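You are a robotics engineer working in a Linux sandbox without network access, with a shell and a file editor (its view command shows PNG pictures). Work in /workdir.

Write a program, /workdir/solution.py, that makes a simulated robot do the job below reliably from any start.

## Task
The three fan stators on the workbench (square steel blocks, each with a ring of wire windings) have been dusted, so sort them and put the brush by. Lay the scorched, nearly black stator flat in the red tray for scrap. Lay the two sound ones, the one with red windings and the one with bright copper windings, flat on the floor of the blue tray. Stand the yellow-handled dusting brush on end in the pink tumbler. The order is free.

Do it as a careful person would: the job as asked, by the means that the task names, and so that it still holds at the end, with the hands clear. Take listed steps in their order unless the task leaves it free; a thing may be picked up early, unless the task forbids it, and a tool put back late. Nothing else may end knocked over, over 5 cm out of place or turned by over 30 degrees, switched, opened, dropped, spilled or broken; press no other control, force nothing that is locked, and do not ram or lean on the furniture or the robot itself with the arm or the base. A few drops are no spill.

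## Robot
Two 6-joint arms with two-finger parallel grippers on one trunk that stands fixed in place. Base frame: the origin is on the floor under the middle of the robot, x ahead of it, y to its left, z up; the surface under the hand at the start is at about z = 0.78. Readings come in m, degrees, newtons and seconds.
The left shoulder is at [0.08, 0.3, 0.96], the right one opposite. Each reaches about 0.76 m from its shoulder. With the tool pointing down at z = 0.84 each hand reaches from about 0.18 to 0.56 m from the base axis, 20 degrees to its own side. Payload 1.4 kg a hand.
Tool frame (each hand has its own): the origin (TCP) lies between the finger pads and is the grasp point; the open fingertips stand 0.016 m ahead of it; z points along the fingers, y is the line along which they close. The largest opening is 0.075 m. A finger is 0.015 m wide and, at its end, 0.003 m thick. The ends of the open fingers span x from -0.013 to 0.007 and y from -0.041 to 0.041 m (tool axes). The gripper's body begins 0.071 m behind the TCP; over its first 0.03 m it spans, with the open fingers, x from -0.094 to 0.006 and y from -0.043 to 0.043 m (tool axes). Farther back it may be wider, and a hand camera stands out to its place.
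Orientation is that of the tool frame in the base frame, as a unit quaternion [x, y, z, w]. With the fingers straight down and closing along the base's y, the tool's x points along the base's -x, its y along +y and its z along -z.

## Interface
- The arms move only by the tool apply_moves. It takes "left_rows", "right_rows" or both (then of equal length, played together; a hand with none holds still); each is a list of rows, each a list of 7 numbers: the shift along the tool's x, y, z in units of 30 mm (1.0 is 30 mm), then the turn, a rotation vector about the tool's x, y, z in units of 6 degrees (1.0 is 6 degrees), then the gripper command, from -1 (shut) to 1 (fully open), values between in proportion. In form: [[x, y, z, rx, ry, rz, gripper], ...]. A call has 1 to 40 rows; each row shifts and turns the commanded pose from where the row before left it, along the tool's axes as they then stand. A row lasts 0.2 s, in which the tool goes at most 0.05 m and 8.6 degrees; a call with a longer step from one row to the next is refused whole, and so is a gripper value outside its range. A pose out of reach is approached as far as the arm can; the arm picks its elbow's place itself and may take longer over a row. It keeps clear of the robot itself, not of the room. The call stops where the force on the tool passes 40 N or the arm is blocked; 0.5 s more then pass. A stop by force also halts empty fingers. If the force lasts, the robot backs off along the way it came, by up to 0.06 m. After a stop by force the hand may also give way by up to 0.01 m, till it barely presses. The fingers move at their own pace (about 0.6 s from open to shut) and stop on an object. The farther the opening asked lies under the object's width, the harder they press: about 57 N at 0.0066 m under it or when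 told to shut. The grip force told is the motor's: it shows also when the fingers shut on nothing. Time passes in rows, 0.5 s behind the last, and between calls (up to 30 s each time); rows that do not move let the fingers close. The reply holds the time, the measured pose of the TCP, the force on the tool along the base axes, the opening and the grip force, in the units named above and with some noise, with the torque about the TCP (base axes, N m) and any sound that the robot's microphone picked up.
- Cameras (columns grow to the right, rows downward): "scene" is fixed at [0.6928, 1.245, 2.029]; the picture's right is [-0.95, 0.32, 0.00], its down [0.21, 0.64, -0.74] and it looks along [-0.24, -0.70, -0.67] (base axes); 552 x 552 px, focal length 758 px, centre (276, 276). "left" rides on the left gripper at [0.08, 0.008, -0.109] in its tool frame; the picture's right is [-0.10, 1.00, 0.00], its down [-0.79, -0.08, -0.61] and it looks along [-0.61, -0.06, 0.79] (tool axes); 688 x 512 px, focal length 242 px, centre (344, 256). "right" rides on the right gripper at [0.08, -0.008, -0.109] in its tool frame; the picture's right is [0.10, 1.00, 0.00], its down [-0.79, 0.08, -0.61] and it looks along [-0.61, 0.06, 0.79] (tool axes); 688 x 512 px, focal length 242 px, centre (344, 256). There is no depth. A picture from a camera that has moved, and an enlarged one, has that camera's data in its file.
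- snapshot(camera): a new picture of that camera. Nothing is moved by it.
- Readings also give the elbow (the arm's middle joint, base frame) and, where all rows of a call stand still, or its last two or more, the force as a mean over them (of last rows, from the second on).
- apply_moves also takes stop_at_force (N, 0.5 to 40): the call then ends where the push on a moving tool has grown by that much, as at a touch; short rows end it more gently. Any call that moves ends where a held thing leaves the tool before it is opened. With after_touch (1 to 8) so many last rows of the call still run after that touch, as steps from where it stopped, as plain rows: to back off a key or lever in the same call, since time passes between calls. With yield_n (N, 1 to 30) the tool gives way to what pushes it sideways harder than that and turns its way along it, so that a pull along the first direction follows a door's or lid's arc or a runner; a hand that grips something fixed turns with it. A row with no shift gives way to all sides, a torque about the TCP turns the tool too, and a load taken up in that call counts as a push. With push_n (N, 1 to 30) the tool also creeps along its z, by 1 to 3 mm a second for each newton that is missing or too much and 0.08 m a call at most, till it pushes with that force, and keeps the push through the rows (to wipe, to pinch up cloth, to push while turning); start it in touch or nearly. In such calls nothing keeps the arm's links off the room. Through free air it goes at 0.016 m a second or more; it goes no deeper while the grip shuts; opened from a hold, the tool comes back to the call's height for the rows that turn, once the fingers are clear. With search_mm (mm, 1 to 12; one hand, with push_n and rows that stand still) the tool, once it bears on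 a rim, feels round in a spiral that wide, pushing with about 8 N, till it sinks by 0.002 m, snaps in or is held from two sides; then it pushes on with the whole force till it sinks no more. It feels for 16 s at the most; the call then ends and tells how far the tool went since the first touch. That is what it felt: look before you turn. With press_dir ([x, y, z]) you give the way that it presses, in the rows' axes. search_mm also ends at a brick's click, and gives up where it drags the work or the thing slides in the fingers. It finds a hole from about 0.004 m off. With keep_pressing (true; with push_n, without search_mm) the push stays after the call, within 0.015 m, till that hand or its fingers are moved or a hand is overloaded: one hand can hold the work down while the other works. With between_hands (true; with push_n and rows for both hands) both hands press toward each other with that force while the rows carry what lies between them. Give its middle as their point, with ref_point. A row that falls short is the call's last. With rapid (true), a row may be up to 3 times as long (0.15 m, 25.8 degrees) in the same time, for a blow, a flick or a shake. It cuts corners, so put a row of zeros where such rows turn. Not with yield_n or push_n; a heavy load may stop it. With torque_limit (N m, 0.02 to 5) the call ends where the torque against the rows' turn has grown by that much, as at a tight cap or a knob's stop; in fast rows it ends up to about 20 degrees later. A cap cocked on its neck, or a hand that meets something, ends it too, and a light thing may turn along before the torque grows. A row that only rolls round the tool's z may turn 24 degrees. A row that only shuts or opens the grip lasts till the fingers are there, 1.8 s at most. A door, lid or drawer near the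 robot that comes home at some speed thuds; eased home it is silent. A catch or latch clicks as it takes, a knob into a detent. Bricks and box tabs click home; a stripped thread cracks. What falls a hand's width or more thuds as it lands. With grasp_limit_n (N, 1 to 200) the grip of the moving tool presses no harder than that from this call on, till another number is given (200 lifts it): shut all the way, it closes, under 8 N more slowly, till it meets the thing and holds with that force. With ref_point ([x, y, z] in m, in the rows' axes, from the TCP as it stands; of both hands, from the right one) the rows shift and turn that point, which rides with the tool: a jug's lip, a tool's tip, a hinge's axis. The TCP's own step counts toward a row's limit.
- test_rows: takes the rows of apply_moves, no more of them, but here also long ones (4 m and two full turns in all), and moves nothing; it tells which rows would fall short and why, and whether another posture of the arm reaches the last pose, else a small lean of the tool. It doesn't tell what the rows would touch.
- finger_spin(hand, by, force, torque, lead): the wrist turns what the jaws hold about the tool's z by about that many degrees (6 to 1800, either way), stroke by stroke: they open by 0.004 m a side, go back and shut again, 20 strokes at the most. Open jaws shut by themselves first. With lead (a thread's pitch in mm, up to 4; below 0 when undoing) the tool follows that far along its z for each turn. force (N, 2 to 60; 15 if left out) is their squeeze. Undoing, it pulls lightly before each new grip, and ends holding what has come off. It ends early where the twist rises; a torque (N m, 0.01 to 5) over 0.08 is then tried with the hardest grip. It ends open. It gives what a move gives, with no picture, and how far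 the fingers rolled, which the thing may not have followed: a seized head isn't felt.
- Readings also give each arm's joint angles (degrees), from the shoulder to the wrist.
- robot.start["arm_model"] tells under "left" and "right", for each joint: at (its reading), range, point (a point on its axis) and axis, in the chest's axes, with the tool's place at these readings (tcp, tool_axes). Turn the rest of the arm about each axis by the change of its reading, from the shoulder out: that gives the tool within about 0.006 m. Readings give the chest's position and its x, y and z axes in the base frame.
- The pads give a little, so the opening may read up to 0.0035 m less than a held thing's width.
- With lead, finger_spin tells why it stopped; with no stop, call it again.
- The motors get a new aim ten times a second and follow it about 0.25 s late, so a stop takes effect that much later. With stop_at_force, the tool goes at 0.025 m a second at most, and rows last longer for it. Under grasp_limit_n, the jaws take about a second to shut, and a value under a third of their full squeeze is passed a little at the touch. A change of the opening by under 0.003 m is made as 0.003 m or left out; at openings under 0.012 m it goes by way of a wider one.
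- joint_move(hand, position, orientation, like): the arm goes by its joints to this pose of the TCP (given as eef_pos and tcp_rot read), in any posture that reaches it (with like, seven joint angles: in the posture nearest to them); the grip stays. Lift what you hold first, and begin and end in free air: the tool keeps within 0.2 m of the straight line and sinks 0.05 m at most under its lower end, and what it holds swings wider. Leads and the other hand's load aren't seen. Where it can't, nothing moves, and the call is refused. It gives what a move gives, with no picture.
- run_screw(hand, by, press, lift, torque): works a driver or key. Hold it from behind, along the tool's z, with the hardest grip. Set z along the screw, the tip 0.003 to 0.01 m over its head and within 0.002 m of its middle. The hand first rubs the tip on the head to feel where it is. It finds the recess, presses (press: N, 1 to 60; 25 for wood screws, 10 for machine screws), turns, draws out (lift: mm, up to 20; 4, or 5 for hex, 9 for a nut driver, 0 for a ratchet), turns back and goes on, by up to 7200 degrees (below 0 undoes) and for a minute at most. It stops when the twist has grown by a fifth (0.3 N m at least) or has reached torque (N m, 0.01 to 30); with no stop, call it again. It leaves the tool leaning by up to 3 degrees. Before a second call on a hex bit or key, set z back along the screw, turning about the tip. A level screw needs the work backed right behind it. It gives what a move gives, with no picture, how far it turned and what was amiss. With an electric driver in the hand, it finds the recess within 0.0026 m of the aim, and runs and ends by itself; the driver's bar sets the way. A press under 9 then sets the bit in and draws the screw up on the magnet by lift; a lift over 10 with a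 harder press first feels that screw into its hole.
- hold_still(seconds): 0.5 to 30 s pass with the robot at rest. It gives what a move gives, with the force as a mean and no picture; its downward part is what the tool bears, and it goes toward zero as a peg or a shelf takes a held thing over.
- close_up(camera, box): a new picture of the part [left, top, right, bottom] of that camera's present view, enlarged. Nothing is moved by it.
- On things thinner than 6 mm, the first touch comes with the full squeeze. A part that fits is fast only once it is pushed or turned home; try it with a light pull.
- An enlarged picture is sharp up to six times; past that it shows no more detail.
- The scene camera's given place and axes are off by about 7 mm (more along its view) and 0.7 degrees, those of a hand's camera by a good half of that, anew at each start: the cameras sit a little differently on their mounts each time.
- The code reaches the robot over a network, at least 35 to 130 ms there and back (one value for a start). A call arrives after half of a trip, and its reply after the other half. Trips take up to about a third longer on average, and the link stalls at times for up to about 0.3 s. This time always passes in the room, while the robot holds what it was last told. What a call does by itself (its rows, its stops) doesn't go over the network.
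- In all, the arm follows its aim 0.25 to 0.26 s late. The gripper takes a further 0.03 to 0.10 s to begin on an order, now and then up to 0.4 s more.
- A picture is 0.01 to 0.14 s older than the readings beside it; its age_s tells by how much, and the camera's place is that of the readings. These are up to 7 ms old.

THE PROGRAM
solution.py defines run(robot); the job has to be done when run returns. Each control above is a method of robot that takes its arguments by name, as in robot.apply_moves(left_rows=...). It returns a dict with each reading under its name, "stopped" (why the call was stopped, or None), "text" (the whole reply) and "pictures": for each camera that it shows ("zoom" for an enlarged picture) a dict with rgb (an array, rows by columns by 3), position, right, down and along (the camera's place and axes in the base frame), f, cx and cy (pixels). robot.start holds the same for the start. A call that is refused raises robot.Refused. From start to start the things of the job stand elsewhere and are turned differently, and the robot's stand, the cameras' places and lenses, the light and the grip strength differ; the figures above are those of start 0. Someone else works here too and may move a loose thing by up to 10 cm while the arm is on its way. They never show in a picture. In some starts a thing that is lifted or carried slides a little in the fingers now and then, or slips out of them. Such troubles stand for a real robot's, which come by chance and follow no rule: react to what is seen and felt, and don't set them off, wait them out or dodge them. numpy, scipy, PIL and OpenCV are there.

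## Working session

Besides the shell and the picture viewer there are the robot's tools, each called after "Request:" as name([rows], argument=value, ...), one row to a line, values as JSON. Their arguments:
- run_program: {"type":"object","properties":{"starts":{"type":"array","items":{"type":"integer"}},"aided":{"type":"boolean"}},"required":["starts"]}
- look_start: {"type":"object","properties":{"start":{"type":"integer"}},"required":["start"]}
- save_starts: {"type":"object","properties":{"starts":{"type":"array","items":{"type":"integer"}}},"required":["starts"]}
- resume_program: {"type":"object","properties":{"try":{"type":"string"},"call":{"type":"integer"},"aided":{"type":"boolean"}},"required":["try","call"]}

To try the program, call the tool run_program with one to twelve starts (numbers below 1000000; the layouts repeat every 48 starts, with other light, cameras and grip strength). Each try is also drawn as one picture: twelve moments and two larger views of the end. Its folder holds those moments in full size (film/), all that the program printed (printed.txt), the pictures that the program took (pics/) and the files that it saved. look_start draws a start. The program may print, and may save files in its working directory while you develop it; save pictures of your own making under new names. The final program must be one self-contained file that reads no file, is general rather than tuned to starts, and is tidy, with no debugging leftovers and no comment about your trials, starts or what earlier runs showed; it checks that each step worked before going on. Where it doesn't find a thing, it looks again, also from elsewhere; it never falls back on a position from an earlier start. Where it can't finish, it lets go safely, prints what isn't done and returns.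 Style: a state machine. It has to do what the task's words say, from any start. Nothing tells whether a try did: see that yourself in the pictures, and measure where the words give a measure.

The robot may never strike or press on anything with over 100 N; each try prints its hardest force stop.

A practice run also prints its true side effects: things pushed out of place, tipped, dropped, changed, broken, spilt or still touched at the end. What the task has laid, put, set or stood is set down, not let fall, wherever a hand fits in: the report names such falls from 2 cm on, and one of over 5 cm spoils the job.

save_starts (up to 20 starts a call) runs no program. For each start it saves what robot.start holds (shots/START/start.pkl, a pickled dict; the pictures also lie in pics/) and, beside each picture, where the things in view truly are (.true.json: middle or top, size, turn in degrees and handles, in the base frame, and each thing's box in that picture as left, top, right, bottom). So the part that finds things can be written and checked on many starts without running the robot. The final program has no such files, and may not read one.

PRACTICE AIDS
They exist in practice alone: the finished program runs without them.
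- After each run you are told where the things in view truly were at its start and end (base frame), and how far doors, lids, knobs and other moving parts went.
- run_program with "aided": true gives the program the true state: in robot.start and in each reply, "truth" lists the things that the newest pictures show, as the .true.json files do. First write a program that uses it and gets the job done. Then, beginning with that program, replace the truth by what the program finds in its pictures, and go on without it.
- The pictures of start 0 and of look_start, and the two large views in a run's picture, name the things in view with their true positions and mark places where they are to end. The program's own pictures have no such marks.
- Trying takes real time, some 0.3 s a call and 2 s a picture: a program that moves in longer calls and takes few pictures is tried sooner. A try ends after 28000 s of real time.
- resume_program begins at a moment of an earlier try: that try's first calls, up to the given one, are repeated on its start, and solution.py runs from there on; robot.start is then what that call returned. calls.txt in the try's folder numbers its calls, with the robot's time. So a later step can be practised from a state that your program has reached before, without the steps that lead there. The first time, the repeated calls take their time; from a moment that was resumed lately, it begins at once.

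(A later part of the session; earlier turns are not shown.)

```bash
cd /workdir/dev; cat p4_hand.py p5_plan.py
```

```text
from p3_survey import *
#--

# ---------------------------------------------------------------- moving

class Stopped(Exception):
    """A move ended early: by force, by a blocked arm or because the load was lost."""


class Hand:
    """One arm with its gripper and camera.

    The pose that the motors state is not quite the true one: error is the difference, as last
    seen. The soft joints lag and sag: trim is how far the command leads for that.
    """
    PARKINGS = (70.0, 105.0, 140.0, 35.0)
    TRIM_LOW = np.array([-0.025, -0.025, -0.022, -0.1, -0.1, -0.1])
    TRIM_HIGH = np.array([0.025, 0.025, 0.045, 0.1, 0.1, 0.1])

    def __init__(self, robot, name):
        self.robot, self.name = robot, name
        self.arm = Arm(1 if name == "left" else -1)
        self.reading = robot.start
        self.command = self.stated
        self.error, self.trim = np.zeros(6), np.zeros(6)
        self.opening = FULL_GAP
        self.held = None
        self.parking, self.parked = self.PARKINGS[0], False
        self.camera = Camera(robot, name, self)

    @property
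    def stated(self):
        quaternion = self.reading[self.name + "_tcp_rot"]
        return Pose(np.array(self.reading[self.name + "_eef_pos"]),
                    Rotation.from_quat(quaternion).as_matrix())

    @property
    def pose(self):
        return moved(self.stated, self.error)

    @property
    def gap(self):
        return self.reading[self.name + "_finger_gap"]

    @property
    def load(self):
        """The held thing in the base frame; held itself is in the tool's."""
        return Thing(self.held.name, self.pose @ self.held.pose)

    def balls(self):
        balls = self.arm.balls(self.arm.solve(self.stated), self.gap)
        return carried(self.pose @ self.stated.inverse(), balls)

    def play(self, rows):
        grip = 2 * self.opening / FULL_GAP - 1
        rows = [[*(float(value) for value in row), grip] for row in rows]
        for first in range(0, len(rows), 40):
            try:
                self.reading = self.robot.apply_moves(**{self.name + "_rows": rows[first:first + 40]})
                reason = self.reading["stopped"]
            except self.robot.Refused as refusal:
                reason = str(refusal)
            if reason:
                self.command, self.trim = self.stated, np.zeros(6)
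                raise Stopped(reason)

    def grip(self, opening):
        self.opening = opening
        self.play([np.zeros(6)])

    def follow(self, path, stride):
        """Lead the tool through some poses, easing in and out, by at most a stride a row."""
        self.parked = False
        aims = moved(moved(path, -self.error), self.trim)
        places = np.concatenate([self.command.p[None], aims.p])
        turns = Rotation.from_matrix(np.concatenate([self.command.R[None], aims.R]))
        spans = np.maximum(norm(np.diff(places, axis=0)) / stride,
                           (turns[:-1].inv() * turns[1:]).magnitude() / np.radians(8))
        knots = np.concatenate([[0], np.cumsum(spans + 1e-6)])
        shares = np.linspace(0, 1, int(np.ceil(1.4 * knots[-1])) + 1)
        times = np.clip(shares - 0.4 * np.sin(2 * np.pi * shares) / (2 * np.pi), 0, 1) * knots[-1]
        poses = Pose(np.stack([np.interp(times, knots, axis) for axis in places.T], axis=-1),
                     Slerp(knots, turns)(times).as_matrix())
        steps = poses[:-1].inverse() @ poses[1:]
        self.command = poses[-1]
        self.play(np.hstack([steps.p / 0.03, np.degrees(Rotation.from_matrix(steps.R).as_rotvec()) / 6]))

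    def go(self, pose, stride=0.02):
        self.follow(pose[None], stride)

    def settle(self, pose, tolerance, rounds=5):
        """Trim the command till the tool is at a pose, less nicely in height; tells if it came near."""
        weights = np.array([1, 1, 0.4, 1, 1, 1])
        for _ in range(rounds):
            lack = change_between(self.pose, pose)
            if within(lack * weights, tolerance, 2.0):
                return True
            self.trim = np.clip(self.trim + lack, self.TRIM_LOW, self.TRIM_HIGH)
            self.go(pose)
        return within(change_between(self.pose, pose) * weights, tolerance + 0.003, 4.0)

    def reach(self, pose, tolerance, stride=0.02):
        self.go(pose, stride)
        return self.settle(pose, tolerance)

    def touch_down(self, pose, stride):
        """Go down to a pose and on till something bears the tool; tells how high over it that is."""
        self.go(pose, stride)
        for _ in range(5):
            height = self.pose.p[2]
            self.trim[2] -= 0.006
            self.go(pose)
            if height - self.pose.p[2] < 0.002:
                break
        return self.pose.p[2] - pose.p[2]

    def travel(self, goal, things, floor=BENCH):
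        """Go to a pose round the things: an empty hand keeps high, a load stays low."""
        self.error = np.zeros(6)
        if not self.held:
            self.trim = np.zeros(6)
        first, last = self.arm.solve(self.stated), self.arm.solve(goal)
        straight = np.linspace(first, last, 4)
        shares = np.linspace(0, 1, 8)[1:, None]
        weights = np.array([1, 1, 1, 0.6, 0.4, 0.3])

        def route(detours):
            both, apart = detours[:, :6], detours[:, 6:]
            nodes = straight + np.stack([0 * both, both + apart, both - apart, 0 * both], axis=1)
            nodes[:, 1:3] = np.clip(nodes[:, 1:3], self.arm.low + 0.05, self.arm.high - 0.05)
            legs = np.diff(nodes, axis=1)
            return (nodes[:, :-1, None] + legs[:, :, None] * shares).reshape(len(nodes), -1, 6), legs

        def worth(detours):
            q, legs = route(detours)
            balls = self.arm.balls(q, self.gap)
            if self.held:
                load = carried(self.arm.links(q)[0] @ self.held.pose, self.held.balls())
                balls = np.concatenate([balls, load], axis=-2)
            height = lowest(balls) - floor
            room = np.minimum(clearance(balls, things, berth=0.025), height - 0.01)
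            cost = 12 * np.maximum(1 - room / 0.035, 0) ** 2
            cost += 1.5 * ramp(height, 0.05, 0.2) if self.held else 1.5 * ramp(height, 0.13, 0.03)
            lengths = norm(legs * weights)
            along = np.repeat(lengths, len(shares), axis=1) + 0.1
            return -(cost * along).sum(axis=1) / len(shares) - (lengths + 0.5 * lengths ** 2).sum(axis=1)

        detour, _ = maximise(worth, np.zeros(12), np.repeat([0.25, 0.12], 6), 12, 70)
        self.follow(self.arm.links(route(detour[None])[0][0])[0], 0.035 if self.held else 0.048)

    def parking_pose(self, heading):
        heading *= self.arm.side
        return Pose(self.arm.base + about(2, heading) @ [0.26, 0, 0.08], tool_axes(heading, 25.0))

    def choose_parking(self, things, eye):
        """Change to a parking place that hides less of the things from the scene camera."""
        points = np.concatenate([thing.pose.to_world(circle(8) * thing.half) for thing in things])

        def hidden(heading):
            balls = self.arm.balls(self.arm.solve(self.parking_pose(heading)), FULL_GAP)
            return (sight_room(points, eye, balls) < 0.01).sum()

        best = min(self.PARKINGS, key=hidden)
        if hidden(best) < hidden(self.parking) - 1:
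            self.parking, self.parked = best, False

    def park(self, things, floor=BENCH):
        """Swing out to the side, clear of the scene camera's view and of the other arm."""
        if not self.parked:
            self.opening = FULL_GAP
            self.travel(self.parking_pose(self.parking), things, floor)
            if not within(change_between(self.stated, self.command), 0.03, 6.0):
                self.command = self.stated
            self.parked = True

    def vantage(self, pose, thing):
        """A level tool's pose, rolled and drawn back so that its camera shows a thing below."""
        roll, pitch, back = grid([-90.0, 90.0], np.arange(0, 31, 10.0), np.arange(0, 0.13, 0.02))
        poses = pose @ Pose(np.outer(back, -UP), about(1, pitch) @ about(2, roll))
        aside, _, ahead = ((poses @ self.camera.seat).inverse() @ thing.pose).p.T
        q = self.arm.solve(poses)
        costs = (norm((q - self.arm.solve(pose))[:, :5]) + 4 * ramp(self.arm.slack(q), 5, -15)
                 + 3 * ramp(np.abs(aside) / ahead, 0.85, 1.5))
        return poses[costs.argmin()]

    def sight(self, thing, others, doubt, limit):
        """Put the hand's error right, up to a limit, by a look at a thing whose place is known.

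        Gives the thing as seen, or None, and whether it was where it should be.
        """
        view = self.camera.view(thing, min(doubt.reach, 0.05), others)
        if view is None:
            return None, False
        if thing.kind == "tumbler":
            guesses = [thing.resting(BENCH + step * doubt.height) for step in range(-3, 4)]
        else:
            guesses = [thing.spun(sign * doubt.spin) for sign in (-1, 1)]
        seen, match = fit(view, guesses, doubt)
        if match < SEEN[thing.kind]:
            return None, False
        error = change_between(self.stated, thing.pose @ seen.pose.inverse() @ self.pose)
        in_place = within(error - self.error, limit, 14.0)
        if in_place:
            self.error = error
        return seen, in_place

    def look_at_load(self):
        """Notice if the held thing has clearly slid or swung between the fingers."""
        view = self.camera.view(self.load, 0.025)
        if view:
            self.held = seat_in_hand(view, self.pose, self.held)


def seat_in_hand(view, tool, held):
    """A held thing in the tool's frame as a view shows it; unchanged unless that is clearly better."""
    pad = Pose(np.array([0.0, 0.0, 0.011 * (held.kind == "brush")]), np.eye(3))
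    axes = tool.R[:, [2, 0, 1]]

    def fitted(swings, doubt):
        turns = [pad @ Pose.turned(about(1, swing)) @ pad.inverse() for swing in swings]
        thing, match = fit(view, [Thing(held.name, tool @ swing @ held.pose) for swing in turns], doubt, axes)
        thing = Thing(held.name, tool.inverse() @ thing.pose)
        return thing, match if thing.distance(pad.p) < 0.008 else 0.0

    _, unmoved = fitted([0.0], Doubt(0.0, 0.0005, 0.0005, 0.5, 0.5))
    swings = np.arange(-60, 61, 10.0)
    options = [(held, max(unmoved + 0.12, SEEN[held.kind]))]
    for turns, reach, spin, oddness in (([0.0], 0.05, 1.5, 0.0), (swings, 0.0, 4.0, 0.0), (swings, 0.03, 4.0, 0.1)):
        thing, match = fitted(turns, Doubt(reach, 0.004 if reach else 0.001, 0.001, 1.5, spin))
        options.append((thing, match - oddness))
    return max(options, key=lambda option: option[1])[0]
from p4_hand import *
#--

# ---------------------------------------------------------------- planning

OPENINGS = {"stator": FULL_GAP, "brush": 0.052}
HOVER = 0.07
DETOUR_COST = 1.5


def copies(thing):
    """The turns about its own axes that leave a thing's shape the same."""
    spin, flip = grid([0.0, 90.0, 180.0, 270.0] if thing.kind == "stator" else [0.0], [0.0, 180.0])
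    return Pose.turned(about(2, spin) @ about(0, flip))


def grips_for(thing):
    """Tool poses in the thing's frame, and what speaks against each."""
    if thing.kind == "stator":
        lean, offset = grid(np.arange(-50, 61, 5.0), [0.0, 0.016])
        places = np.stack([-np.sign(lean) * offset, 0 * lean, 0 * lean + 0.004], axis=-1)
        return Pose(places, tool_axes(0 * lean, lean)), (lean / 45) ** 2 + 0.7 * (offset > 0)
    heading, lean, along = grid([0.0, 180.0], np.arange(-25, 41, 5.0), [-0.042, 0.036])
    axes = tool_axes(heading, lean)
    tips = np.stack([along, 0 * along, 0.006 * np.abs(np.sin(np.radians(lean))) - 0.005], axis=-1)
    return Pose(tips - 0.016 * axes[..., 2], axes), (lean / 45) ** 2 + 4.5 * (along < 0)


def hooks_for(stator):
    """Tool poses in a stator's frame with the shut fingertips in its bore, and their costs."""
    heading, lean = grid(np.arange(0, 90, 15.0), np.arange(20, 61, 5.0))
    axes = tool_axes(heading, lean)
    tips = about(2, heading) @ [-0.002, 0, stator.half[2] - 0.009]
    return Pose(tips - 0.016 * axes[..., 2], axes), 0.5 * (lean / 45) ** 2


@dataclass
class Site:
    """Poses in which a thing is taken up or set down, in a container or on the bench."""
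    poses: Pose
    costs: np.ndarray
    container: Thing = None

    @property
    def in_tumbler(self):
        return bool(self.container) and self.container.kind == "tumbler"

    @property
    def rise(self):
        """How far over its pose a thing is clear of the container's walls."""
        return 2 * self.container.half[2] + 0.02 if self.container else HOVER


@dataclass
class Move:
    name: str
    hand: Hand
    pick: Pose
    grip: Pose
    site: Site
    cost: float
    drag: bool = False


class Planner:
    """Chooses hand, grip and place for one thing.

    A whim adds chance to the costs, so that what has failed is not simply repeated.
    """

    def __init__(self, name, things, overview, whim, tight=False):
        self.name, self.things, self.overview, self.whim = name, things, overview, whim
        self.tight = tight  # whether next to no room will do
        self.others = [thing for thing in things.values() if thing.name != name]
        self.model = Thing(name, ORIGIN)
        self.grips, self.against = grips_for(self.model)

    def goal_site(self):
        container = self.things[GOALS[self.name]]
        if container.kind == "tumbler":
            spin, end, lean = grid(np.arange(0, 360, 10.0), [-90.0, 90.0], [-8.0, 0.0, 8.0])
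            turns = about(2, spin) @ about(1, end + lean)
            poses = Pose(container.pose.p + 0.0435 * turns[..., 0] * -np.sign(end)[:, None], turns)
            return Site(poses, 0.6 * (lean != 0), container)
        spare = container.half[:2] - 0.046
        x, y, spin = grid(np.linspace(-1, 1, 9) * spare[0], np.linspace(-1, 1, 5) * spare[1],
                          np.arange(0, 90, 15.0))
        height = 0 * x + TRAY_FLOOR - container.half[2] + self.model.half[2]
        poses = container.pose @ Pose(np.stack([x, y, height], axis=-1), about(2, spin))
        room = clearance(carried(poses, self.model.balls()), self.others)
        costs = 3 * ramp(room, 0.03, 0) ** 2
        mates = [name for name in STATORS if name != self.name and GOALS[name] == container.name]
        if any(name not in self.things or not container.holds(self.things[name]) for name in mates):
            costs += 4 * ramp(np.abs(x), 0.04, 0.02)
        best = [i for i in np.argsort(costs)[:90] if room[i] > 0.007]
        return self.all_ways(poses[best], costs[best], container)

    def room_on_bench(self, poses):
        """The room round the thing at poses on the bench; none where the bench isn't bare."""
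        balls = carried(poses, self.model.balls())
        ground = (balls[..., None, :3] * [1, 1, 0] + circle(4, 0.02, BENCH)).reshape(len(balls), -1, 3)
        bare = self.overview.sample("wood", self.overview.picture.project(ground), 5.0) > 0.6
        if self.name in self.things:
            itself = np.append(self.things[self.name].pose.p, norm(self.model.half) + 0.008)
            bare |= sight_room(ground, self.overview.eye, itself[None]) < 0
        return np.where(bare.all(axis=1), clearance(balls, self.others), 0)

    def bench_site(self):
        """Bare places on the bench, to change the grip or the hand at."""
        span = 90 if self.model.kind == "stator" else 360
        x, y, spin = grid(np.arange(0.28, 0.57, 0.04), np.arange(-0.24, 0.25, 0.04), np.arange(0, span, 30.0))
        poses = Pose(np.stack([x, y, 0 * x + BENCH + self.model.half[2]], axis=-1), about(2, spin))
        room = self.room_on_bench(poses)
        good = np.flatnonzero(room > 0.02)
        good = good[::len(good) // 150 + 1]
        return self.all_ways(poses[good], ramp(room[good], 0.05, 0.02))

    def all_ways(self, poses, costs, container=None):
        alike = copies(self.model)
        return Site((poses[:, None] @ alike).flat(), np.repeat(costs, len(alike.p)), container)

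    def table(self, arm, site, grips, gap=None):
        """The cost of each grip at each pose of a site; infinite where the hand can't be there."""
        tools = site.poses[:, None] @ grips
        low, high = arm.solve(tools), arm.solve(tools.shifted(site.rise * UP))
        slack = np.minimum(arm.slack(low), arm.slack(high))
        able = (slack > (0 if self.tight else 4)) & (tools.R[..., 2, 2] < (0.5 if site.in_tumbler else -0.3))
        balls = arm.balls(low[able], OPENINGS[self.model.kind] if gap is None else gap)
        bulky = np.ones(balls.shape[-2], bool)
        bulky[:2 * len(arm.FINGER)] = np.tile(arm.FINGER[:, 1] < -0.03, 2)
        height = lowest(balls[:, bulky]) - BENCH
        room = np.minimum(clearance(balls, self.others, 0.0 if self.tight else 0.007), height)
        elbow = np.degrees(np.minimum(low[able], high[able])[:, 2])
        cost = (1.5 * ramp(slack[able], 20, 0) ** 2 + 4 * ramp(elbow, 60, 38) ** 2
                + 3 * ramp(room, 0.025, 0) ** 2 + 0.5 * ramp(height, 0.04, 0.02))
        if site.in_tumbler:
            watched = site.container.pose.p + np.concatenate(
                [circle(4, 0.03, 0.05), np.outer([0.08, 0.11, 0.14], UP)])
            hidden = sight_room(watched, self.overview.eye, arm.balls(high[able], 0.025)) < 0.008
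            cost += 5 * hidden.mean(axis=-1)
        costs = np.full(able.shape, np.inf)
        costs[able] = np.where(room > (0 if self.tight else 0.005), cost, np.inf)
        return costs + site.costs[:, None]

    def start_site(self):
        return self.all_ways(self.things[self.name].pose[None], [0.0])

    def least(self, arm, site):
        """The least cost of each grip anywhere at a site."""
        return self.table(arm, site, self.grips).min(axis=0, initial=np.inf)

    def with_onward(self, site, hands):
        """The site with the cost added of going on from each of its places to the goal."""
        goal, ways = self.goal_site(), len(copies(self.model).p)
        onward = np.min([self.table(hand.arm, site, self.grips) + self.against + self.least(hand.arm, goal)
                         for hand in hands], axis=(0, 2))
        return replace(site, costs=np.repeat(onward.reshape(-1, ways).min(axis=1), ways) + DETOUR_COST)

    def carrying(self, hands, site):
        """The cheapest move of each hand that carries the thing to a site."""
        start = self.start_site()
        for hand in hands:
            costs = self.table(hand.arm, start, self.grips) + self.against + self.least(hand.arm, site)
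            costs += self.whim(costs.shape)
            way, grip = np.unravel_index(costs.argmin(), costs.shape)
            yield Move(self.name, hand, start.poses[way], self.grips[grip], site, costs.min())

    def dragging(self, hands):
        """The cheapest move of each hand that draws a stator along the bench, nearer to hand."""
        thing, start = self.things[self.name], self.start_site()
        shifts = np.multiply.outer(np.arange(0.03, 0.13, 0.015), circle(24))
        poses = thing.pose.shifted(shifts.reshape(-1, 3))
        room = np.minimum.accumulate(self.room_on_bench(poses).reshape(len(shifts), -1)).ravel()
        free = room > 0.012
        site = self.with_onward(self.all_ways(poses[free], ramp(room[free], 0.04, 0.012)), hands)
        hooks, against = hooks_for(thing)
        shifts = site.poses.p - thing.pose.p
        for hand in hands if free.any() else ():
            first = np.tile(self.table(hand.arm, start, hooks, 0.0), (free.sum(), 1))
            tools = site.poses[:, None] @ hooks
            pulling = dot(tools.R[..., 2], shifts[:, None]) < 0
            costs = first + self.table(hand.arm, site, hooks, 0.0) + against + 8 * norm(shifts)[:, None]
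            costs = np.where(pulling, costs, np.inf) + self.whim(costs.shape)
            end, hook = np.unravel_index(costs.argmin(), costs.shape)
            yield Move(self.name, hand, site.poses[end].shifted(-shifts[end]), hooks[hook],
                       Site(site.poses[end], None), costs.min(), drag=True)

    def direct_moves(self, hands):
        return list(self.carrying(hands, self.goal_site()))

    def detours(self, hands):
        """Moves to a better place on the bench, from where the thing then goes to its goal."""
        thing = self.things[self.name]
        moves = list(self.carrying(hands, self.with_onward(self.bench_site(), hands)))
        if thing.kind == "stator" and thing.is_flat and floor_at(thing.pose.p, self.others) == BENCH:
            moves += self.dragging(hands)
        return moves

    def best_place(self, hand, site):
        """The pose at a site in which a hand best sets down what it holds, or None."""
        grip = hand.held.pose.inverse()
        way = norm(hand.arm.solve(site.poses @ grip) - hand.arm.solve(hand.stated))
        costs = self.table(hand.arm, site, grip[None])[:, 0] + 0.25 * way + self.whim(way.shape)
        return site.poses[costs.argmin()] if np.isfinite(costs).any() else None
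```

```bash
cd /workdir/dev; cat p6_job.py; cat t36.py; cat trace_run.py
```

```text
from p5_plan import *
#--

# ---------------------------------------------------------------- the job

GRIP_WIDTHS = {"stator": (0.055, 0.0635), "brush": (0.008, 0.034)}
MOST_TRIES = 8
MOST_AIMS = 5
MOST_STOPS = 15
MOST_SEARCHES = 2
GOOD_ENOUGH = 4.0
LOOKOUTS = [(0.48, 0.0), (0.42, -0.3), (0.42, 0.3), (0.12, -0.55), (0.12, 0.55)]


class State(Enum):
    START = auto()
    SURVEY = auto()
    SEARCH = auto()
    CHOOSE = auto()
    APPROACH = auto()
    DRAG = auto()
    GRASP = auto()
    CARRY = auto()
    AIM = auto()
    SET_DOWN = auto()
    AIM_BRUSH = auto()
    STAND_BRUSH = auto()
    RELEASE = auto()
    RECOVER = auto()
    GIVE_UP = auto()
    DONE = auto()


class Job:
    """The state machine. Each state is a method that gives the next state."""

    def __init__(self, robot):
        self.hands = [Hand(robot, "left"), Hand(robot, "right")]
        self.scene = Camera(robot, "scene", watched=self.hands)
        self.hand = self.hands[0]  # the one at work
        self.things = {}           # where each thing was last seen
        self.clues = {}            # where a missing thing was lost from view
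        self.in_view = set()       # the things that the scene camera has shown where they are
        self.laid = set()          # the things that were set down gently at their goals
        self.tries, self.failures, self.searches = Counter(), Counter(), Counter()
        self.stops = self.aims = 0
        self.overview = self.move = self.place = None
        self.chance = np.random.default_rng(0)

    def run(self):
        state = State.START
        while state is not State.DONE:
            try:
                state = getattr(self, state.name.lower())()
            except Stopped as reason:
                print(f"Stopped in {state.name}: {reason}")
                self.stops += 1
                state = State.RECOVER if self.stops <= MOST_STOPS else State.GIVE_UP
        undone = [f"the {name} is not in the {GOALS[name]}" for name in GOALS if not self.placed(name)]
        print("Not done: " + "; ".join(undone) if undone else "All done.")

    # ---- what is known

    def others(self, *names):
        return [thing for thing in self.things.values() if thing.name not in names]

    def placed(self, name):
        container = self.things.get(GOALS[name])
        return name in self.things and bool(container) and container.holds(self.things[name])

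    def forget(self, name, clue):
        self.things.pop(name, None)
        self.in_view.discard(name)
        self.clues[name] = clue

    def planner(self, name, failures, tight):
        def whim(shape):
            return 0.6 * max(failures - 1, 0) * self.chance.random(shape)

        return Planner(name, self.things, self.overview, whim, tight)

    def holding(self):
        return bool(self.hand.held) and self.hand.gap > 0.005

    # ---- finding the things

    def start(self):
        for self.hand in self.hands:
            if self.hand.pose.p[2] < BENCH + 0.17:
                self.hand.go(self.hand.pose.shifted(0.09 * UP), 0.04)
            self.hand.park([], BENCH + 0.1)
        return State.SURVEY

    def survey(self):
        for self.hand in self.hands:
            self.hand.park(self.others())
        self.scene.calibrate()
        survey = Survey(self.scene, self.things, self.clues)
        self.overview = survey.overview
        for name in self.in_view - set(survey.found):
            self.forget(name, self.things[name].pose.p)
        self.things.update(survey.found)
        self.in_view = set(survey.found)
        for hand in self.hands if self.things else ():
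            hand.choose_parking(self.others(), self.overview.eye)
        return State.SEARCH if all(hand.parked for hand in self.hands) else State.SURVEY

    def search(self):
        """Look from above with the hands' cameras for what the scene camera has not shown."""
        missing = [name for name in SIZES if name not in self.things and self.searches[name] < MOST_SEARCHES]
        self.searches.update(missing)
        clues = [self.clues[name][:2] for name in missing if name in self.clues]
        for spot in clues + LOOKOUTS:
            if all(name in self.things for name in missing):
                break
            self.hand = self.hands[int(spot[1] < 0)]
            way = np.array(spot) - self.hand.arm.base[:2]
            heading = np.degrees(np.arctan2(way[1], way[0]))
            out = np.clip(norm(way) - 0.1, 0.22, 0.5)
            lean = np.clip(np.degrees(np.arctan2(norm(way) - out + 0.11, 0.3)) - 15, 10, 45)
            lookout = Pose(self.hand.arm.base + about(2, heading) @ [out, 0, 0.04], tool_axes(heading, lean))
            self.hand.travel(lookout, self.others(), BENCH + 0.1)
            self.hand.camera.calibrate()
            self.things = {**Survey(self.hand.camera, self.things, self.clues).found, **self.things}
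            self.hand.park(self.others(), BENCH + 0.1)
        self.searches -= Counter(list(self.things))
        return State.CHOOSE

    def choose(self):
        """Take the easiest thing next; go by way of the bench where the direct move is poor."""
        open_names = [name for name in GOALS
                      if name in self.things and GOALS[name] in self.things
                      and self.tries[name] < MOST_TRIES
                      and not (self.placed(name) and (name in self.laid or name == "brush"))]

        options = []
        for tight in (False, True):
            planners = [self.planner(name, self.failures[name], tight) for name in open_names]
            options = [replace(move, cost=move.cost + 0.8 * self.failures[move.name])
                       for planner in planners for move in planner.direct_moves(self.hands)]
            if all(move.cost > GOOD_ENOUGH for move in options):
                options += [move for planner in planners if not self.placed(planner.name)
                            for move in planner.detours(self.hands)]
            options = [move for move in options if np.isfinite(move.cost)]
            if options:
                break
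        if not options:
            return State.DONE
        self.move = min(options, key=lambda move: move.cost + 1.5 * (move.name == "brush"))
        self.hand = self.move.hand
        self.tries[self.move.name] += 1
        self.failures[self.move.name] += 1  # till it has worked
        return State.APPROACH

    # ---- taking up

    def approach(self):
        """Come down over the thing in two steps, with a look after each."""
        hand, name = self.hand, self.move.name
        thing, grasp = self.things[name], self.move.pick @ self.move.grip
        hand.opening = OPENINGS[thing.kind]
        hand.travel(grasp.shifted(HOVER * UP), self.others())
        hand.camera.calibrate()
        near = 0.035 if thing.kind == "stator" else 0.025
        for height, tolerance, doubt, limit in ((HOVER, 0.006, Doubt(0.04, 0.008, 0.007, 3.0, 4.0), 0.035),
                                                (near, 0.002, Doubt(0.012, 0.002, 0.002, 1.0, 1.5), 0.014)):
            if not hand.reach(grasp.shifted(height * UP), tolerance):
                return State.RECOVER
            seen, in_place = hand.sight(thing, self.others(name), doubt, limit)
            if not in_place:
                self.forget(name, thing.pose.p)
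                if seen:
                    seen = levelled(seen, hand.pose.p)
                    self.things[name] = seen.resting(floor_at(seen.pose.p, self.others()))
                return State.RECOVER
        if not hand.settle(grasp.shifted(near * UP), 0.0015):
            return State.RECOVER
        return State.DRAG if self.move.drag else State.GRASP

    def drag(self):
        """Hook the shut fingers into a far stator's bore and draw it nearer."""
        hand, move = self.hand, self.move
        hand.grip(0.0)
        if hand.touch_down(move.pick @ move.grip, 0.008) < 0.01:
            hand.go(move.site.poses @ move.grip, 0.008)
            self.things[move.name] = Thing(move.name, move.site.poses)
            self.failures[move.name] = 0
        hand.trim[:] = 0
        hand.go(hand.pose.shifted(HOVER * UP), 0.012)
        return State.SURVEY

    def grasp(self):
        hand, name = self.hand, self.move.name
        thing, grasp = self.things[name], self.move.pick @ self.move.grip
        if thing.kind == "stator":
            hand.trim[2] = min(hand.trim[2], 0)
            hand.go(grasp, 0.008)
            if hand.pose.p[2] < grasp.p[2] + 0.02:
                hand.settle(grasp, 0.002, rounds=3)
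            if hand.pose.p[2] > grasp.p[2] + 0.009:  # a finger has landed on something
                return State.RECOVER
        else:
            hand.touch_down(grasp, 0.006)  # the fingertips rest on the bench
        hand.grip(0.0)
        narrowest, widest = GRIP_WIDTHS[thing.kind]
        if not narrowest < hand.gap < widest:
            hand.grip(OPENINGS[thing.kind])
            return State.RECOVER
        hand.held = Thing(name, self.move.grip.inverse())
        self.forget(name, thing.pose.p)
        self.laid.discard(name)
        hand.trim[2] = 0.015 if thing.kind == "stator" else 0.0
        in_tray = floor_at(thing.pose.p, self.others()) > BENCH
        hand.reach(grasp.shifted((HOVER if in_tray else 0.045) * UP), 0.008, 0.012)
        self.aims = 0
        return State.CARRY

    # ---- setting down

    def carry(self):
        """Choose the place for the thing as it really sits in the hand, and go over it."""
        hand, move = self.hand, self.move
        if not self.holding():
            return State.RECOVER
        hand.look_at_load()
        self.aims += 1
        planner, self.place = self.planner(move.name, self.aims - 1, tight=True), None
        if self.aims <= MOST_AIMS:
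            if move.site.container:
                move.site = planner.goal_site()
            self.place = planner.best_place(hand, move.site)
        if self.place is None:
            move.site = planner.bench_site()
            self.place = planner.best_place(hand, move.site)
        if self.place is None:
            back = Thing(move.name, move.pick @ move.grip @ hand.held.pose).resting(BENCH)
            self.place = back.pose
        over = self.tool_over(move.site.rise)
        if move.site.in_tumbler:
            hand.travel(hand.vantage(over.shifted(0.02 * UP), move.site.container), self.others())
            return State.AIM_BRUSH
        hand.travel(over, self.others())
        return State.AIM

    def tool_over(self, height):
        """The tool's pose with its load at a height over its place."""
        return (self.place @ self.hand.held.pose.inverse()).shifted(height * UP)

    def container_stays(self):
        """Look with the scene camera whether the container is where it was; note it if not."""
        container = self.move.site.container
        view = self.scene.view(container, 0.08, [self.hand.load])
        if view is None:
            return True
        spins = [0.0] if container.kind == "tumbler" else np.arange(-45, 46, 15.0)
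        seen, match = fit(view, [container.spun(spin) for spin in spins], Doubt(0.11, 0.005, 0, 0, 4.0))
        stays = within(change_between(container.pose, seen.pose), 0.012, 6 if container.kind == "tray" else 999)
        if stays or match < SEEN[container.kind]:
            return True
        shift = seen.pose @ container.pose.inverse()
        for thing in self.others():
            if thing is container or thing.kind == "stator" and container.holds(thing):
                self.things[thing.name] = Thing(thing.name, shift @ thing.pose)
        return False

    def aim(self):
        """Over the place, check the tray and the load, and line the one up with the other."""
        hand, site = self.hand, self.move.site
        hand.settle(self.tool_over(site.rise), 0.006)
        for _ in range(3 if site.container else 0):
            hand.look_at_load()
            if not self.container_stays():
                return State.CARRY
            blockers = self.others(site.container.name) + [hand.load]
            _, sure = hand.sight(site.container, blockers, Doubt(0.036, 0.007, 0.007, 2.5, 4.0), 0.045)
            off = change_between(hand.pose, self.tool_over(site.rise))
            if not (sure and within(off, 0.045, 20.0) and hand.reach(self.tool_over(site.rise), 0.003)):
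                return State.CARRY
            if within(off, 0.012, 6.0):
                break
        return State.SET_DOWN

    def set_down(self):
        hand = self.hand
        hand.reach(self.tool_over(0.02), 0.004, 0.012)
        hand.go(self.tool_over(0.0), 0.006)
        hand.trim = np.minimum(hand.trim, 0) * np.eye(6)[2]  # the floor takes over the weight
        down = hand.touch_down(self.tool_over(0.0), 0.006) < 0.014
        if self.holding() and (down or self.aims > MOST_AIMS):
            return State.RELEASE
        return State.RECOVER

    def sight_brush(self):
        """Learn how far the held brush's lower end is off sideways, if the scene camera shows it."""
        hand, load = self.hand, self.hand.load
        view = self.scene.view(load, 0.02, self.others())
        if view:
            seen, match = fit(view, [load.spun(spin) for spin in (-5, 5)],
                              Doubt(0.03, 0.008, 0.0, 1.5, 10.0), view.picture.pose.R)
            ray = seen.foot - view.eye
            if match > SURE:
                hand.error[:3] += view.eye + ray * (load.foot[2] - view.eye[2]) / ray[2] - load.foot

    def aim_brush(self):
        """Measure the tumbler from beside it, then line the brush up over its mouth."""
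        hand, site = self.hand, self.move.site
        doubt = Doubt(0.06, 0.015, 0.012, 3.0, 0.0)
        if not (self.container_stays() and hand.sight(site.container, self.others("tumbler"), doubt, 0.06)[1]):
            return State.CARRY
        hand.reach(self.tool_over(site.rise), 0.006)
        hand.look_at_load()
        self.sight_brush()
        off = change_between(hand.pose, self.tool_over(site.rise))
        if within(off, 0.03, 12.0) and hand.reach(self.tool_over(site.rise), 0.003) and self.container_stays():
            return State.STAND_BRUSH
        return State.CARRY

    def stand_brush(self):
        """Lower it half way, see that the tumbler stands, and go on till its floor is felt."""
        hand = self.hand
        if not (hand.reach(self.tool_over(0.045), 0.004, 0.012) and self.container_stays()):
            return State.RECOVER
        down = hand.touch_down(self.tool_over(0.008), 0.008) < 0.025
        return State.RELEASE if down and self.holding() else State.RECOVER

    def release(self):
        """Open, draw back, and see that the thing has stayed."""
        hand, container = self.hand, self.move.site.container
        thing = Thing(self.move.name, self.place)
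        hand.held = None
        hand.grip(FULL_GAP if container else OPENINGS[thing.kind])
        self.forget(thing.name, thing.pose.p)
        self.failures[thing.name] = 0
        if container:
            self.laid.add(thing.name)
        if self.move.site.in_tumbler:
            back = hand.pose.shifted(0.012 * UP - 0.05 * hand.pose.R[:, 2])
            hand.go(back, 0.012)
            hand.go(back.shifted(0.07 * UP))
        else:
            hand.trim[:] = 0
            hand.go(hand.pose.shifted(HOVER * UP), 0.012)
            if hand.sight(thing, self.others(), Doubt(0.018, 0.005, 0.004, 2.0, 4.0), 0.025)[1]:
                self.things[thing.name] = thing
        return State.SURVEY

    def recover(self):
        """Rise clear; go on carrying what is still held, else look afresh."""
        hand = self.hand
        if self.holding():
            lack = BENCH + self.move.site.rise - hand.load.bottom
            hand.reach(hand.pose.shifted(max(0.02, lack) * UP), 0.008)
            return State.CARRY
        if hand.held:
            self.clues[hand.held.name], hand.held = hand.pose.p, None
            hand.trim[:] = 0
        if hand.pose.p[2] < BENCH + 0.16:
            hand.go(hand.pose.shifted(0.06 * UP), 0.015)
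        return State.SURVEY

    def give_up(self):
        """Lower what is held till it rests, let go and rise clear."""
        hand = self.hand
        if self.holding():
            with suppress(Stopped):
                hand.go(hand.pose.shifted((BENCH - hand.load.bottom) * UP), 0.008)
        with suppress(Stopped):
            hand.grip(FULL_GAP)
            hand.go(hand.pose.shifted(HOVER * UP), 0.015)
        return State.DONE


def run(robot):
    Job(robot).run()
from vt import *
from common import load
from multiprocessing import Pool
st=load(0);seat={}
for h in('left','right'):
    tool=Pose(np.array(st[h+'_eef_pos']),Rotation.from_quat(st[h+'_tcp_rot']).as_matrix());seat[h]=tool.inverse()@Picture.read(st['pictures'][h]).pose
E=[]
for d in sorted(glob.glob(sys.argv[1])):
    try: F=pickle.load(open(d+'/fits.pkl','rb'))
    except Exception: continue
    seen=set()
    for e in F:
        if e['state'] in('carry','aim','aim_brush') and e['name'] in GOALS and e['pose'][0][2]<1.4 and len(e['guess'])==1 and e['n'] not in seen: E.append((d[8:],e));seen.add(e['n'])
def one(a):
    d,e=a;g=Pose(*e['guess'][0]);cam=Pose(*e['pose'])
    tool=min((cam@s.inverse() for s in seat.values()),key=lambda t:abs(t.to_local(g.p)[1]))
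    held=Thing(e['name'],tool.inverse()@g);gap=.025 if e['name']=='brush' else .061
    v=view_of(e,solids=[trunk_distance],balls=carried(tool,Arm(1).hand_balls(gap)[:-3]))
    t=time.time();new=seat_in_hand(v,tool,held)
    return (d,e['n'],e['name'][:6],c6(change_between(held.pose,new.pose)),round(time.time()-t,1)) if new is not held else None
with Pool(2) as p: R=p.map(one,E)
print(len(R))
for r in R:
    if r: print(*r)
"""dev wrapper: runs whole.py, tracing states, fits, plans; the program itself gets no truth"""
import pickle,time,traceback,numpy as np,cv2
import whole as W
NAMES={'scorched fan stator':'scorched stator','red fan stator':'red stator','copper fan stator':'copper stator','yellow dusting brush':'brush','pink tumbler':'tumbler','red tray':'red tray','blue tray':'blue tray'}
L=[];FORCES=[];FITS=[];TR={};S={'t':0,'n':0,'state':''}
def say(*a): L.append(f"{S['n']:3d} {S['t']:5.1f} "+' '.join(str(x) for x in a))
def mm(v): return str((np.asarray(v)*1000).round().astype(int).tolist()).replace(' ','')
def c6(c): return mm(c[:3])+str(np.degrees(c[3:]).round().astype(int).tolist()).replace(' ','')
class Proxy:
    def __init__(s,r):
        s.r=r;s.start=dict(r.start);s.Refused=r.Refused
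        if len(s.start.get('pictures',{}))<3 or 'left_eef_pos' not in s.start:
            s.start=dict(r.hold_still(seconds=0.5));s.start['pictures']={c:r.snapshot(camera=c)['pictures'][c] for c in('scene','left','right')}
        s.note(s.start)
    def note(s,r):
        S['t']=r.get('time_s',S['t'])
        for t in r.get('truth',[]):
            if t['name'] in NAMES and 'centre' in t: TR[NAMES[t['name']]]=t
    def __getattr__(s,k):
        def f(**kw):
            r=getattr(s.r,k)(**kw);S['n']+=1;s.note(r)
            if r.get('stopped'): say('  STOP',r['stopped'][:100])
            if k=='apply_moves':
                h='left' if 'left_rows' in kw else 'right';F=np.linalg.norm(r[h+'_force'])
                if F>25: say('  force',np.round(r[h+'_force']),'q',np.round(r[h+'_joint angles']))
                FORCES.append((S['n'],S['state'],r[h+'_force'],r[h+'_joint angles']))
                if 'hear' in r['text'] or 'sound' in r['text']: say('  sound',[l for l in r['text'].split('\n') if 'hear' in l or 'sound' in l])
            return r
        return f
def wrap(o,name,after):
    g=getattr(o,name)
    def f(*a,**k):
        r=g(*a,**k);after(r,*a,**k);return r
    setattr(o,name,f)
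def on_fit(r,view,guesses,doubt,axes=None):
    th,m=r;FITS.append(dict(n=S['n'],state=S['state'],rgb=cv2.imencode('.jpg',np.clip(view.picture.rgb,0,255).astype(np.uint8),[1,95])[1],pose=(view.picture.pose.p,view.picture.pose.R),f=view.picture.focal,c=view.picture.centre,name=th.name,p=th.pose.p,R=th.pose.R,match=m,guess=[(g.pose.p,g.pose.R) for g in guesses],doubt=tuple(vars(doubt).values()),marks=[(k.feature,k.weight,th.pose.to_world(k.points)) for k in W.marks_in(view,th)],truth=TR.get(th.name)))
    if S['state'] not in('survey','search'): say('  fit',th.name,f'{m:.2f}','d',c6(W.change_between(W.Pose(guesses[0].pose.p,guesses[len(guesses)//2].pose.R),th.pose))[:-1].split('][')[0]+']')
def run(robot):
    t0=time.time();wrap(W,'fit',on_fit)
    wrap(W.Hand,'settle',lambda r,h,pose,tol,**k:say('  settle',r,c6(W.change_between(h.pose,pose)),'trim',c6(h.trim)) if not r or W.norm(pose.p-h.pose.p)>tol else None)
    wrap(W.Hand,'touch_down',lambda r,h,*a:say('  touch',round(r*1e3),'trim',round(h.trim[2]*1e3)))
    wrap(W.Hand,'grip',lambda r,h,o:say('  gap',h.gap) if not o else None)
    wrap(W.Hand,'sight',lambda r,h,th,*a:say('  sight',th.name,r[1],'err',c6(h.error)))
    wrap(W.Job,'sight_brush',lambda r,j:say('  sight_brush',True,'err',c6(j.hand.error),'vs truth',mm(j.hand.load.pose.p-TR['brush']['centre']) if TR else ''))
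    wrap(W.Hand,'look_at_load',lambda r,h:say('  load',True,c6(W.change_between(J.move.grip.inverse(),h.held.pose)),'gap',h.gap,'tr',mm(h.load.pose.p-TR[h.held.name]['centre']) if TR else ''))
    wrap(W.Camera,'calibrate',lambda r,c:say('  cal',c.name,round(c.trust,2)) if S.get(c.name)!=c.trust and not S.update({c.name:c.trust}) else None)
    wrap(W.Survey,'__init__',lambda r,s,c,k,cl:say('  found',c.name,' '.join(n[:3]+n.split()[-1][:2]+(mm((t.pose.p-TR[n]['centre'])[:2]) if n in TR else mm(t.pose.p[:2]))+('' if abs(t.pose.R[2,2])>.99 else f'tilt{np.degrees(np.arccos(abs(t.pose.R[2,2]))):.0f}') for n,t in s.found.items())))
    def chosen(r,j):
        if r is W.State.APPROACH:
            m=j.move;g=m.pick@m.grip;say('  move',m.name,m.hand.name,f'cost {m.cost:.1f}','lean',round(np.degrees(np.arcsin(-g.R[2,0]))),'grip',mm(m.grip.p),'DRAG '+mm((m.site.poses.p-m.pick.p)[:2]) if m.drag else '','to',m.site.container and m.site.container.name)
    wrap(W.Job,'choose',chosen)
    for st in W.State:
        n=st.name.lower()
        if n=='done': continue
        def mk(n,g):
            def f(j):
                S['state']=n;h=j.hand
                say(n.upper(),*(('z',mm([h.load.pose.p[2]-j.place.p[2]]),'true',mm(np.array(TR[j.move.name]['centre'])-j.place.p) if TR else '') if n=='release' else ()));return g(j)
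            return f
        setattr(W.Job,n,mk(n,getattr(W.Job,n)))
    try:
        J=W.Job(Proxy(robot));mode=open('/workdir/dev/mode.txt').read().split()
        for n in W.GOALS:
            if 'brush' in mode and n!='brush' or 'stators' in mode and n=='brush': J.tries[n]=99
        J.run()
    except Exception: say(traceback.format_exc());print(traceback.format_exc()[-700:])
    finally:
        open('trace.txt','w').write('\n'.join(L)+'\n');pickle.dump(FITS,open('fits.pkl','wb'));pickle.dump(FORCES,open('forces.pkl','wb'))
        print('calls',S['n'],'t',S['t'],'real',round(time.time()-t0),'tries',dict(J.tries))
```

```bash
cd /workdir/dev; cat t43.py; cat vt.py; cat ed.py; ls ../runs 2>/dev/null | tail -30; ls ..
```

```text
from vt import *
import fits
# rectify lying brushes (scene close-ups, true pose) to a common strip
rows=[]
for d in sorted(glob.glob('../runs/021*'))+sorted(glob.glob('../runs/017*'))[:2]:
    F=pickle.load(open(d+'/fits.pkl','rb'))
    for st in('survey','approach'):
        e=[e for e in F if e['name']=='brush' and e['state']==st and e['match']>.7][-1 if st=='approach' else 0]
        pic=Picture(cv2.imdecode(e['rgb'],1),Pose(*e['pose']),e['f'],e['c']);pose=Pose(e['p'],e['R'])
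        x,y=np.meshgrid(np.arange(-.095,.095,.00025),np.arange(-.0125,.0125,.00025))
        P=pose.to_world(np.stack([x,y,0*x+.004],-1).reshape(-1,3)).reshape(x.shape+(3,))
        im=cv2.remap(pic.rgb,(pic.project(P)-.5).astype(np.float32),None,cv2.INTER_LINEAR)
        for t in range(-90,91,10): cv2.line(im,(int((t+95)*4),0),(int((t+95)*4),16 if t%50==0 else 7),(0,255,0),1)
        rows.append(im)
save(rows,2)
import pickle,glob,time,sys
from p5_plan import *
NAMES={'scorched fan stator':'scorched stator','red fan stator':'red stator','copper fan stator':'copper stator','yellow dusting brush':'brush','pink tumbler':'tumbler','red tray':'red tray','blue tray':'blue tray'}
def logs(pat='../runs/00[78]*'):
    for r in sorted(glob.glob(pat)):
        try: yield r.split('/')[-1],pickle.load(open(r+'/log.pkl','rb'))
        except FileNotFoundError: pass
def as_thing(t): return Thing(NAMES[t['name']],Pose(np.array(t['centre'],float),about(2,float(t['yaw']))))
def yaw(th): return np.degrees(np.arctan2(th.pose.R[1,0],th.pose.R[0,0]))
def tilt(th): return np.degrees(np.arccos(np.clip(abs(th.pose.R[2,2]),-1,1)))
def draw(view,th=None,marks=None,w=320,text=''):
    pic=view.picture;k=w/max(pic.size);im=cv2.resize(pic.rgb,None,fx=k,fy=k,interpolation=cv2.INTER_AREA)
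    for m in (marks or marks_in(view,th)) if th else ():
        for u,v in pic.project(th.pose.to_world(m.points))*k:
            if abs(u)<1e4 and abs(v)<1e4 and m.weight>0: cv2.circle(im,(int(u*8-4),int(v*8-4)),24 if m.feature=='hole' else 5,(0,255,0) if m.feature in('edge','hole') else (0,255,255),1 if m.feature=='hole' else -1,cv2.LINE_AA,3)
    c=np.zeros((w,w,3),np.uint8);c[:im.shape[0],:im.shape[1]]=im[:w,:w];cv2.putText(c,text,(2,12),0,.42,(0,0,0),3);cv2.putText(c,text,(2,12),0,.42,(255,255,255));return c
def save(ims,cols,path='/workdir/view/a.png'):
    ims=list(ims)
    while len(ims)%cols: ims.append(ims[0]*0)
    cv2.imwrite(path,np.vstack([np.hstack(ims[i:i+cols]) for i in range(0,len(ims),cols)])[...,::-1])
def view_of(e,**k):
    pic=Picture(cv2.imdecode(e['rgb'],1),Pose(*e['pose']),e['f'],e['c'])
    return View(pic,norm(pic.pose.p-e['p']),**k)
def mm(v): return str((np.asarray(v)*1000).round().astype(int).tolist()).replace(' ','')
def c6(c): return mm(c[:3])+str(np.degrees(c[3:]).round().astype(int).tolist()).replace(' ','')
def sub(path,a,b,n=1):
    s=open(path).read();assert s.count(a)==n,(path,a,s.count(a));open(path,'w').write(s.replace(a,b))
def between(path,a,b,new):
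    s=open(path).read();assert s.count(a)==1,(path,a,s.count(a));i=s.index(a);j=s.index(b,i) if b else len(s);open(path,'w').write(s[:i]+new+s[j:])
010_start97
010_start98
010_start99
011_start97
011_start98
011_start99
012_start106
012_start119
012_start133
012_start140
013_start106
013_start123
013_start133
013_start140
014_start100
014_start101
015_start100
015_start101
016_start100
017_start100
017_start101
017_start102
017_start123
021_start101
021_start103
021_start104
021_start105
021_start107
021_start111
022_start103
dev
pics
runs
shots
solution.py
start0
view
```

```bash
cd /workdir/dev; python3 t43.py; python3 brief.py '021_start103' | sed -n 1,60p | cut -c1-600
```

```text
== 021_start103

14 red stator right cost 0.4 lean 20 grip [0,0,4]  to blue tray | g598 27CAR t3/-6 REL[-12,1,0]
50 scorched stator left cost 0.5 lean 0 grip [0,0,4]  to red tray | g62 65CAR t-4/-6 REL[-8,5,0]
89 copper stator right cost 1.8 lean 25 grip [0,0,4]  to blue tray | g62 102CAR t0/-6 REL[-1,2,1]
125 brush left cost 2.7 lean 20 grip [41,0,12]  to tumbler | t0/-9 g248 141CAR sb:T[-16,-28,-14][-15,-26,-29] t-45/-52 REL[12,37,-5] 176found6s: 208found5l:blutr[22,-29],redst[20,-15],scost[-1,-484],copst[24,-58]tilt41,brubr[19,-7] 229found4l:blutr[90,-133],redst[8,-13],copst[18,-20],brubr[12,6] 246found4r:blutr[10,1],brubr[-28,-46]tilt23 281found6l:redtr[10,1],blutr[36,13],redst[35,17]tilt26,copst[120,2],brubr[2,63]tilt25 289found1r:blutr[403,-331] 300found0l:
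```

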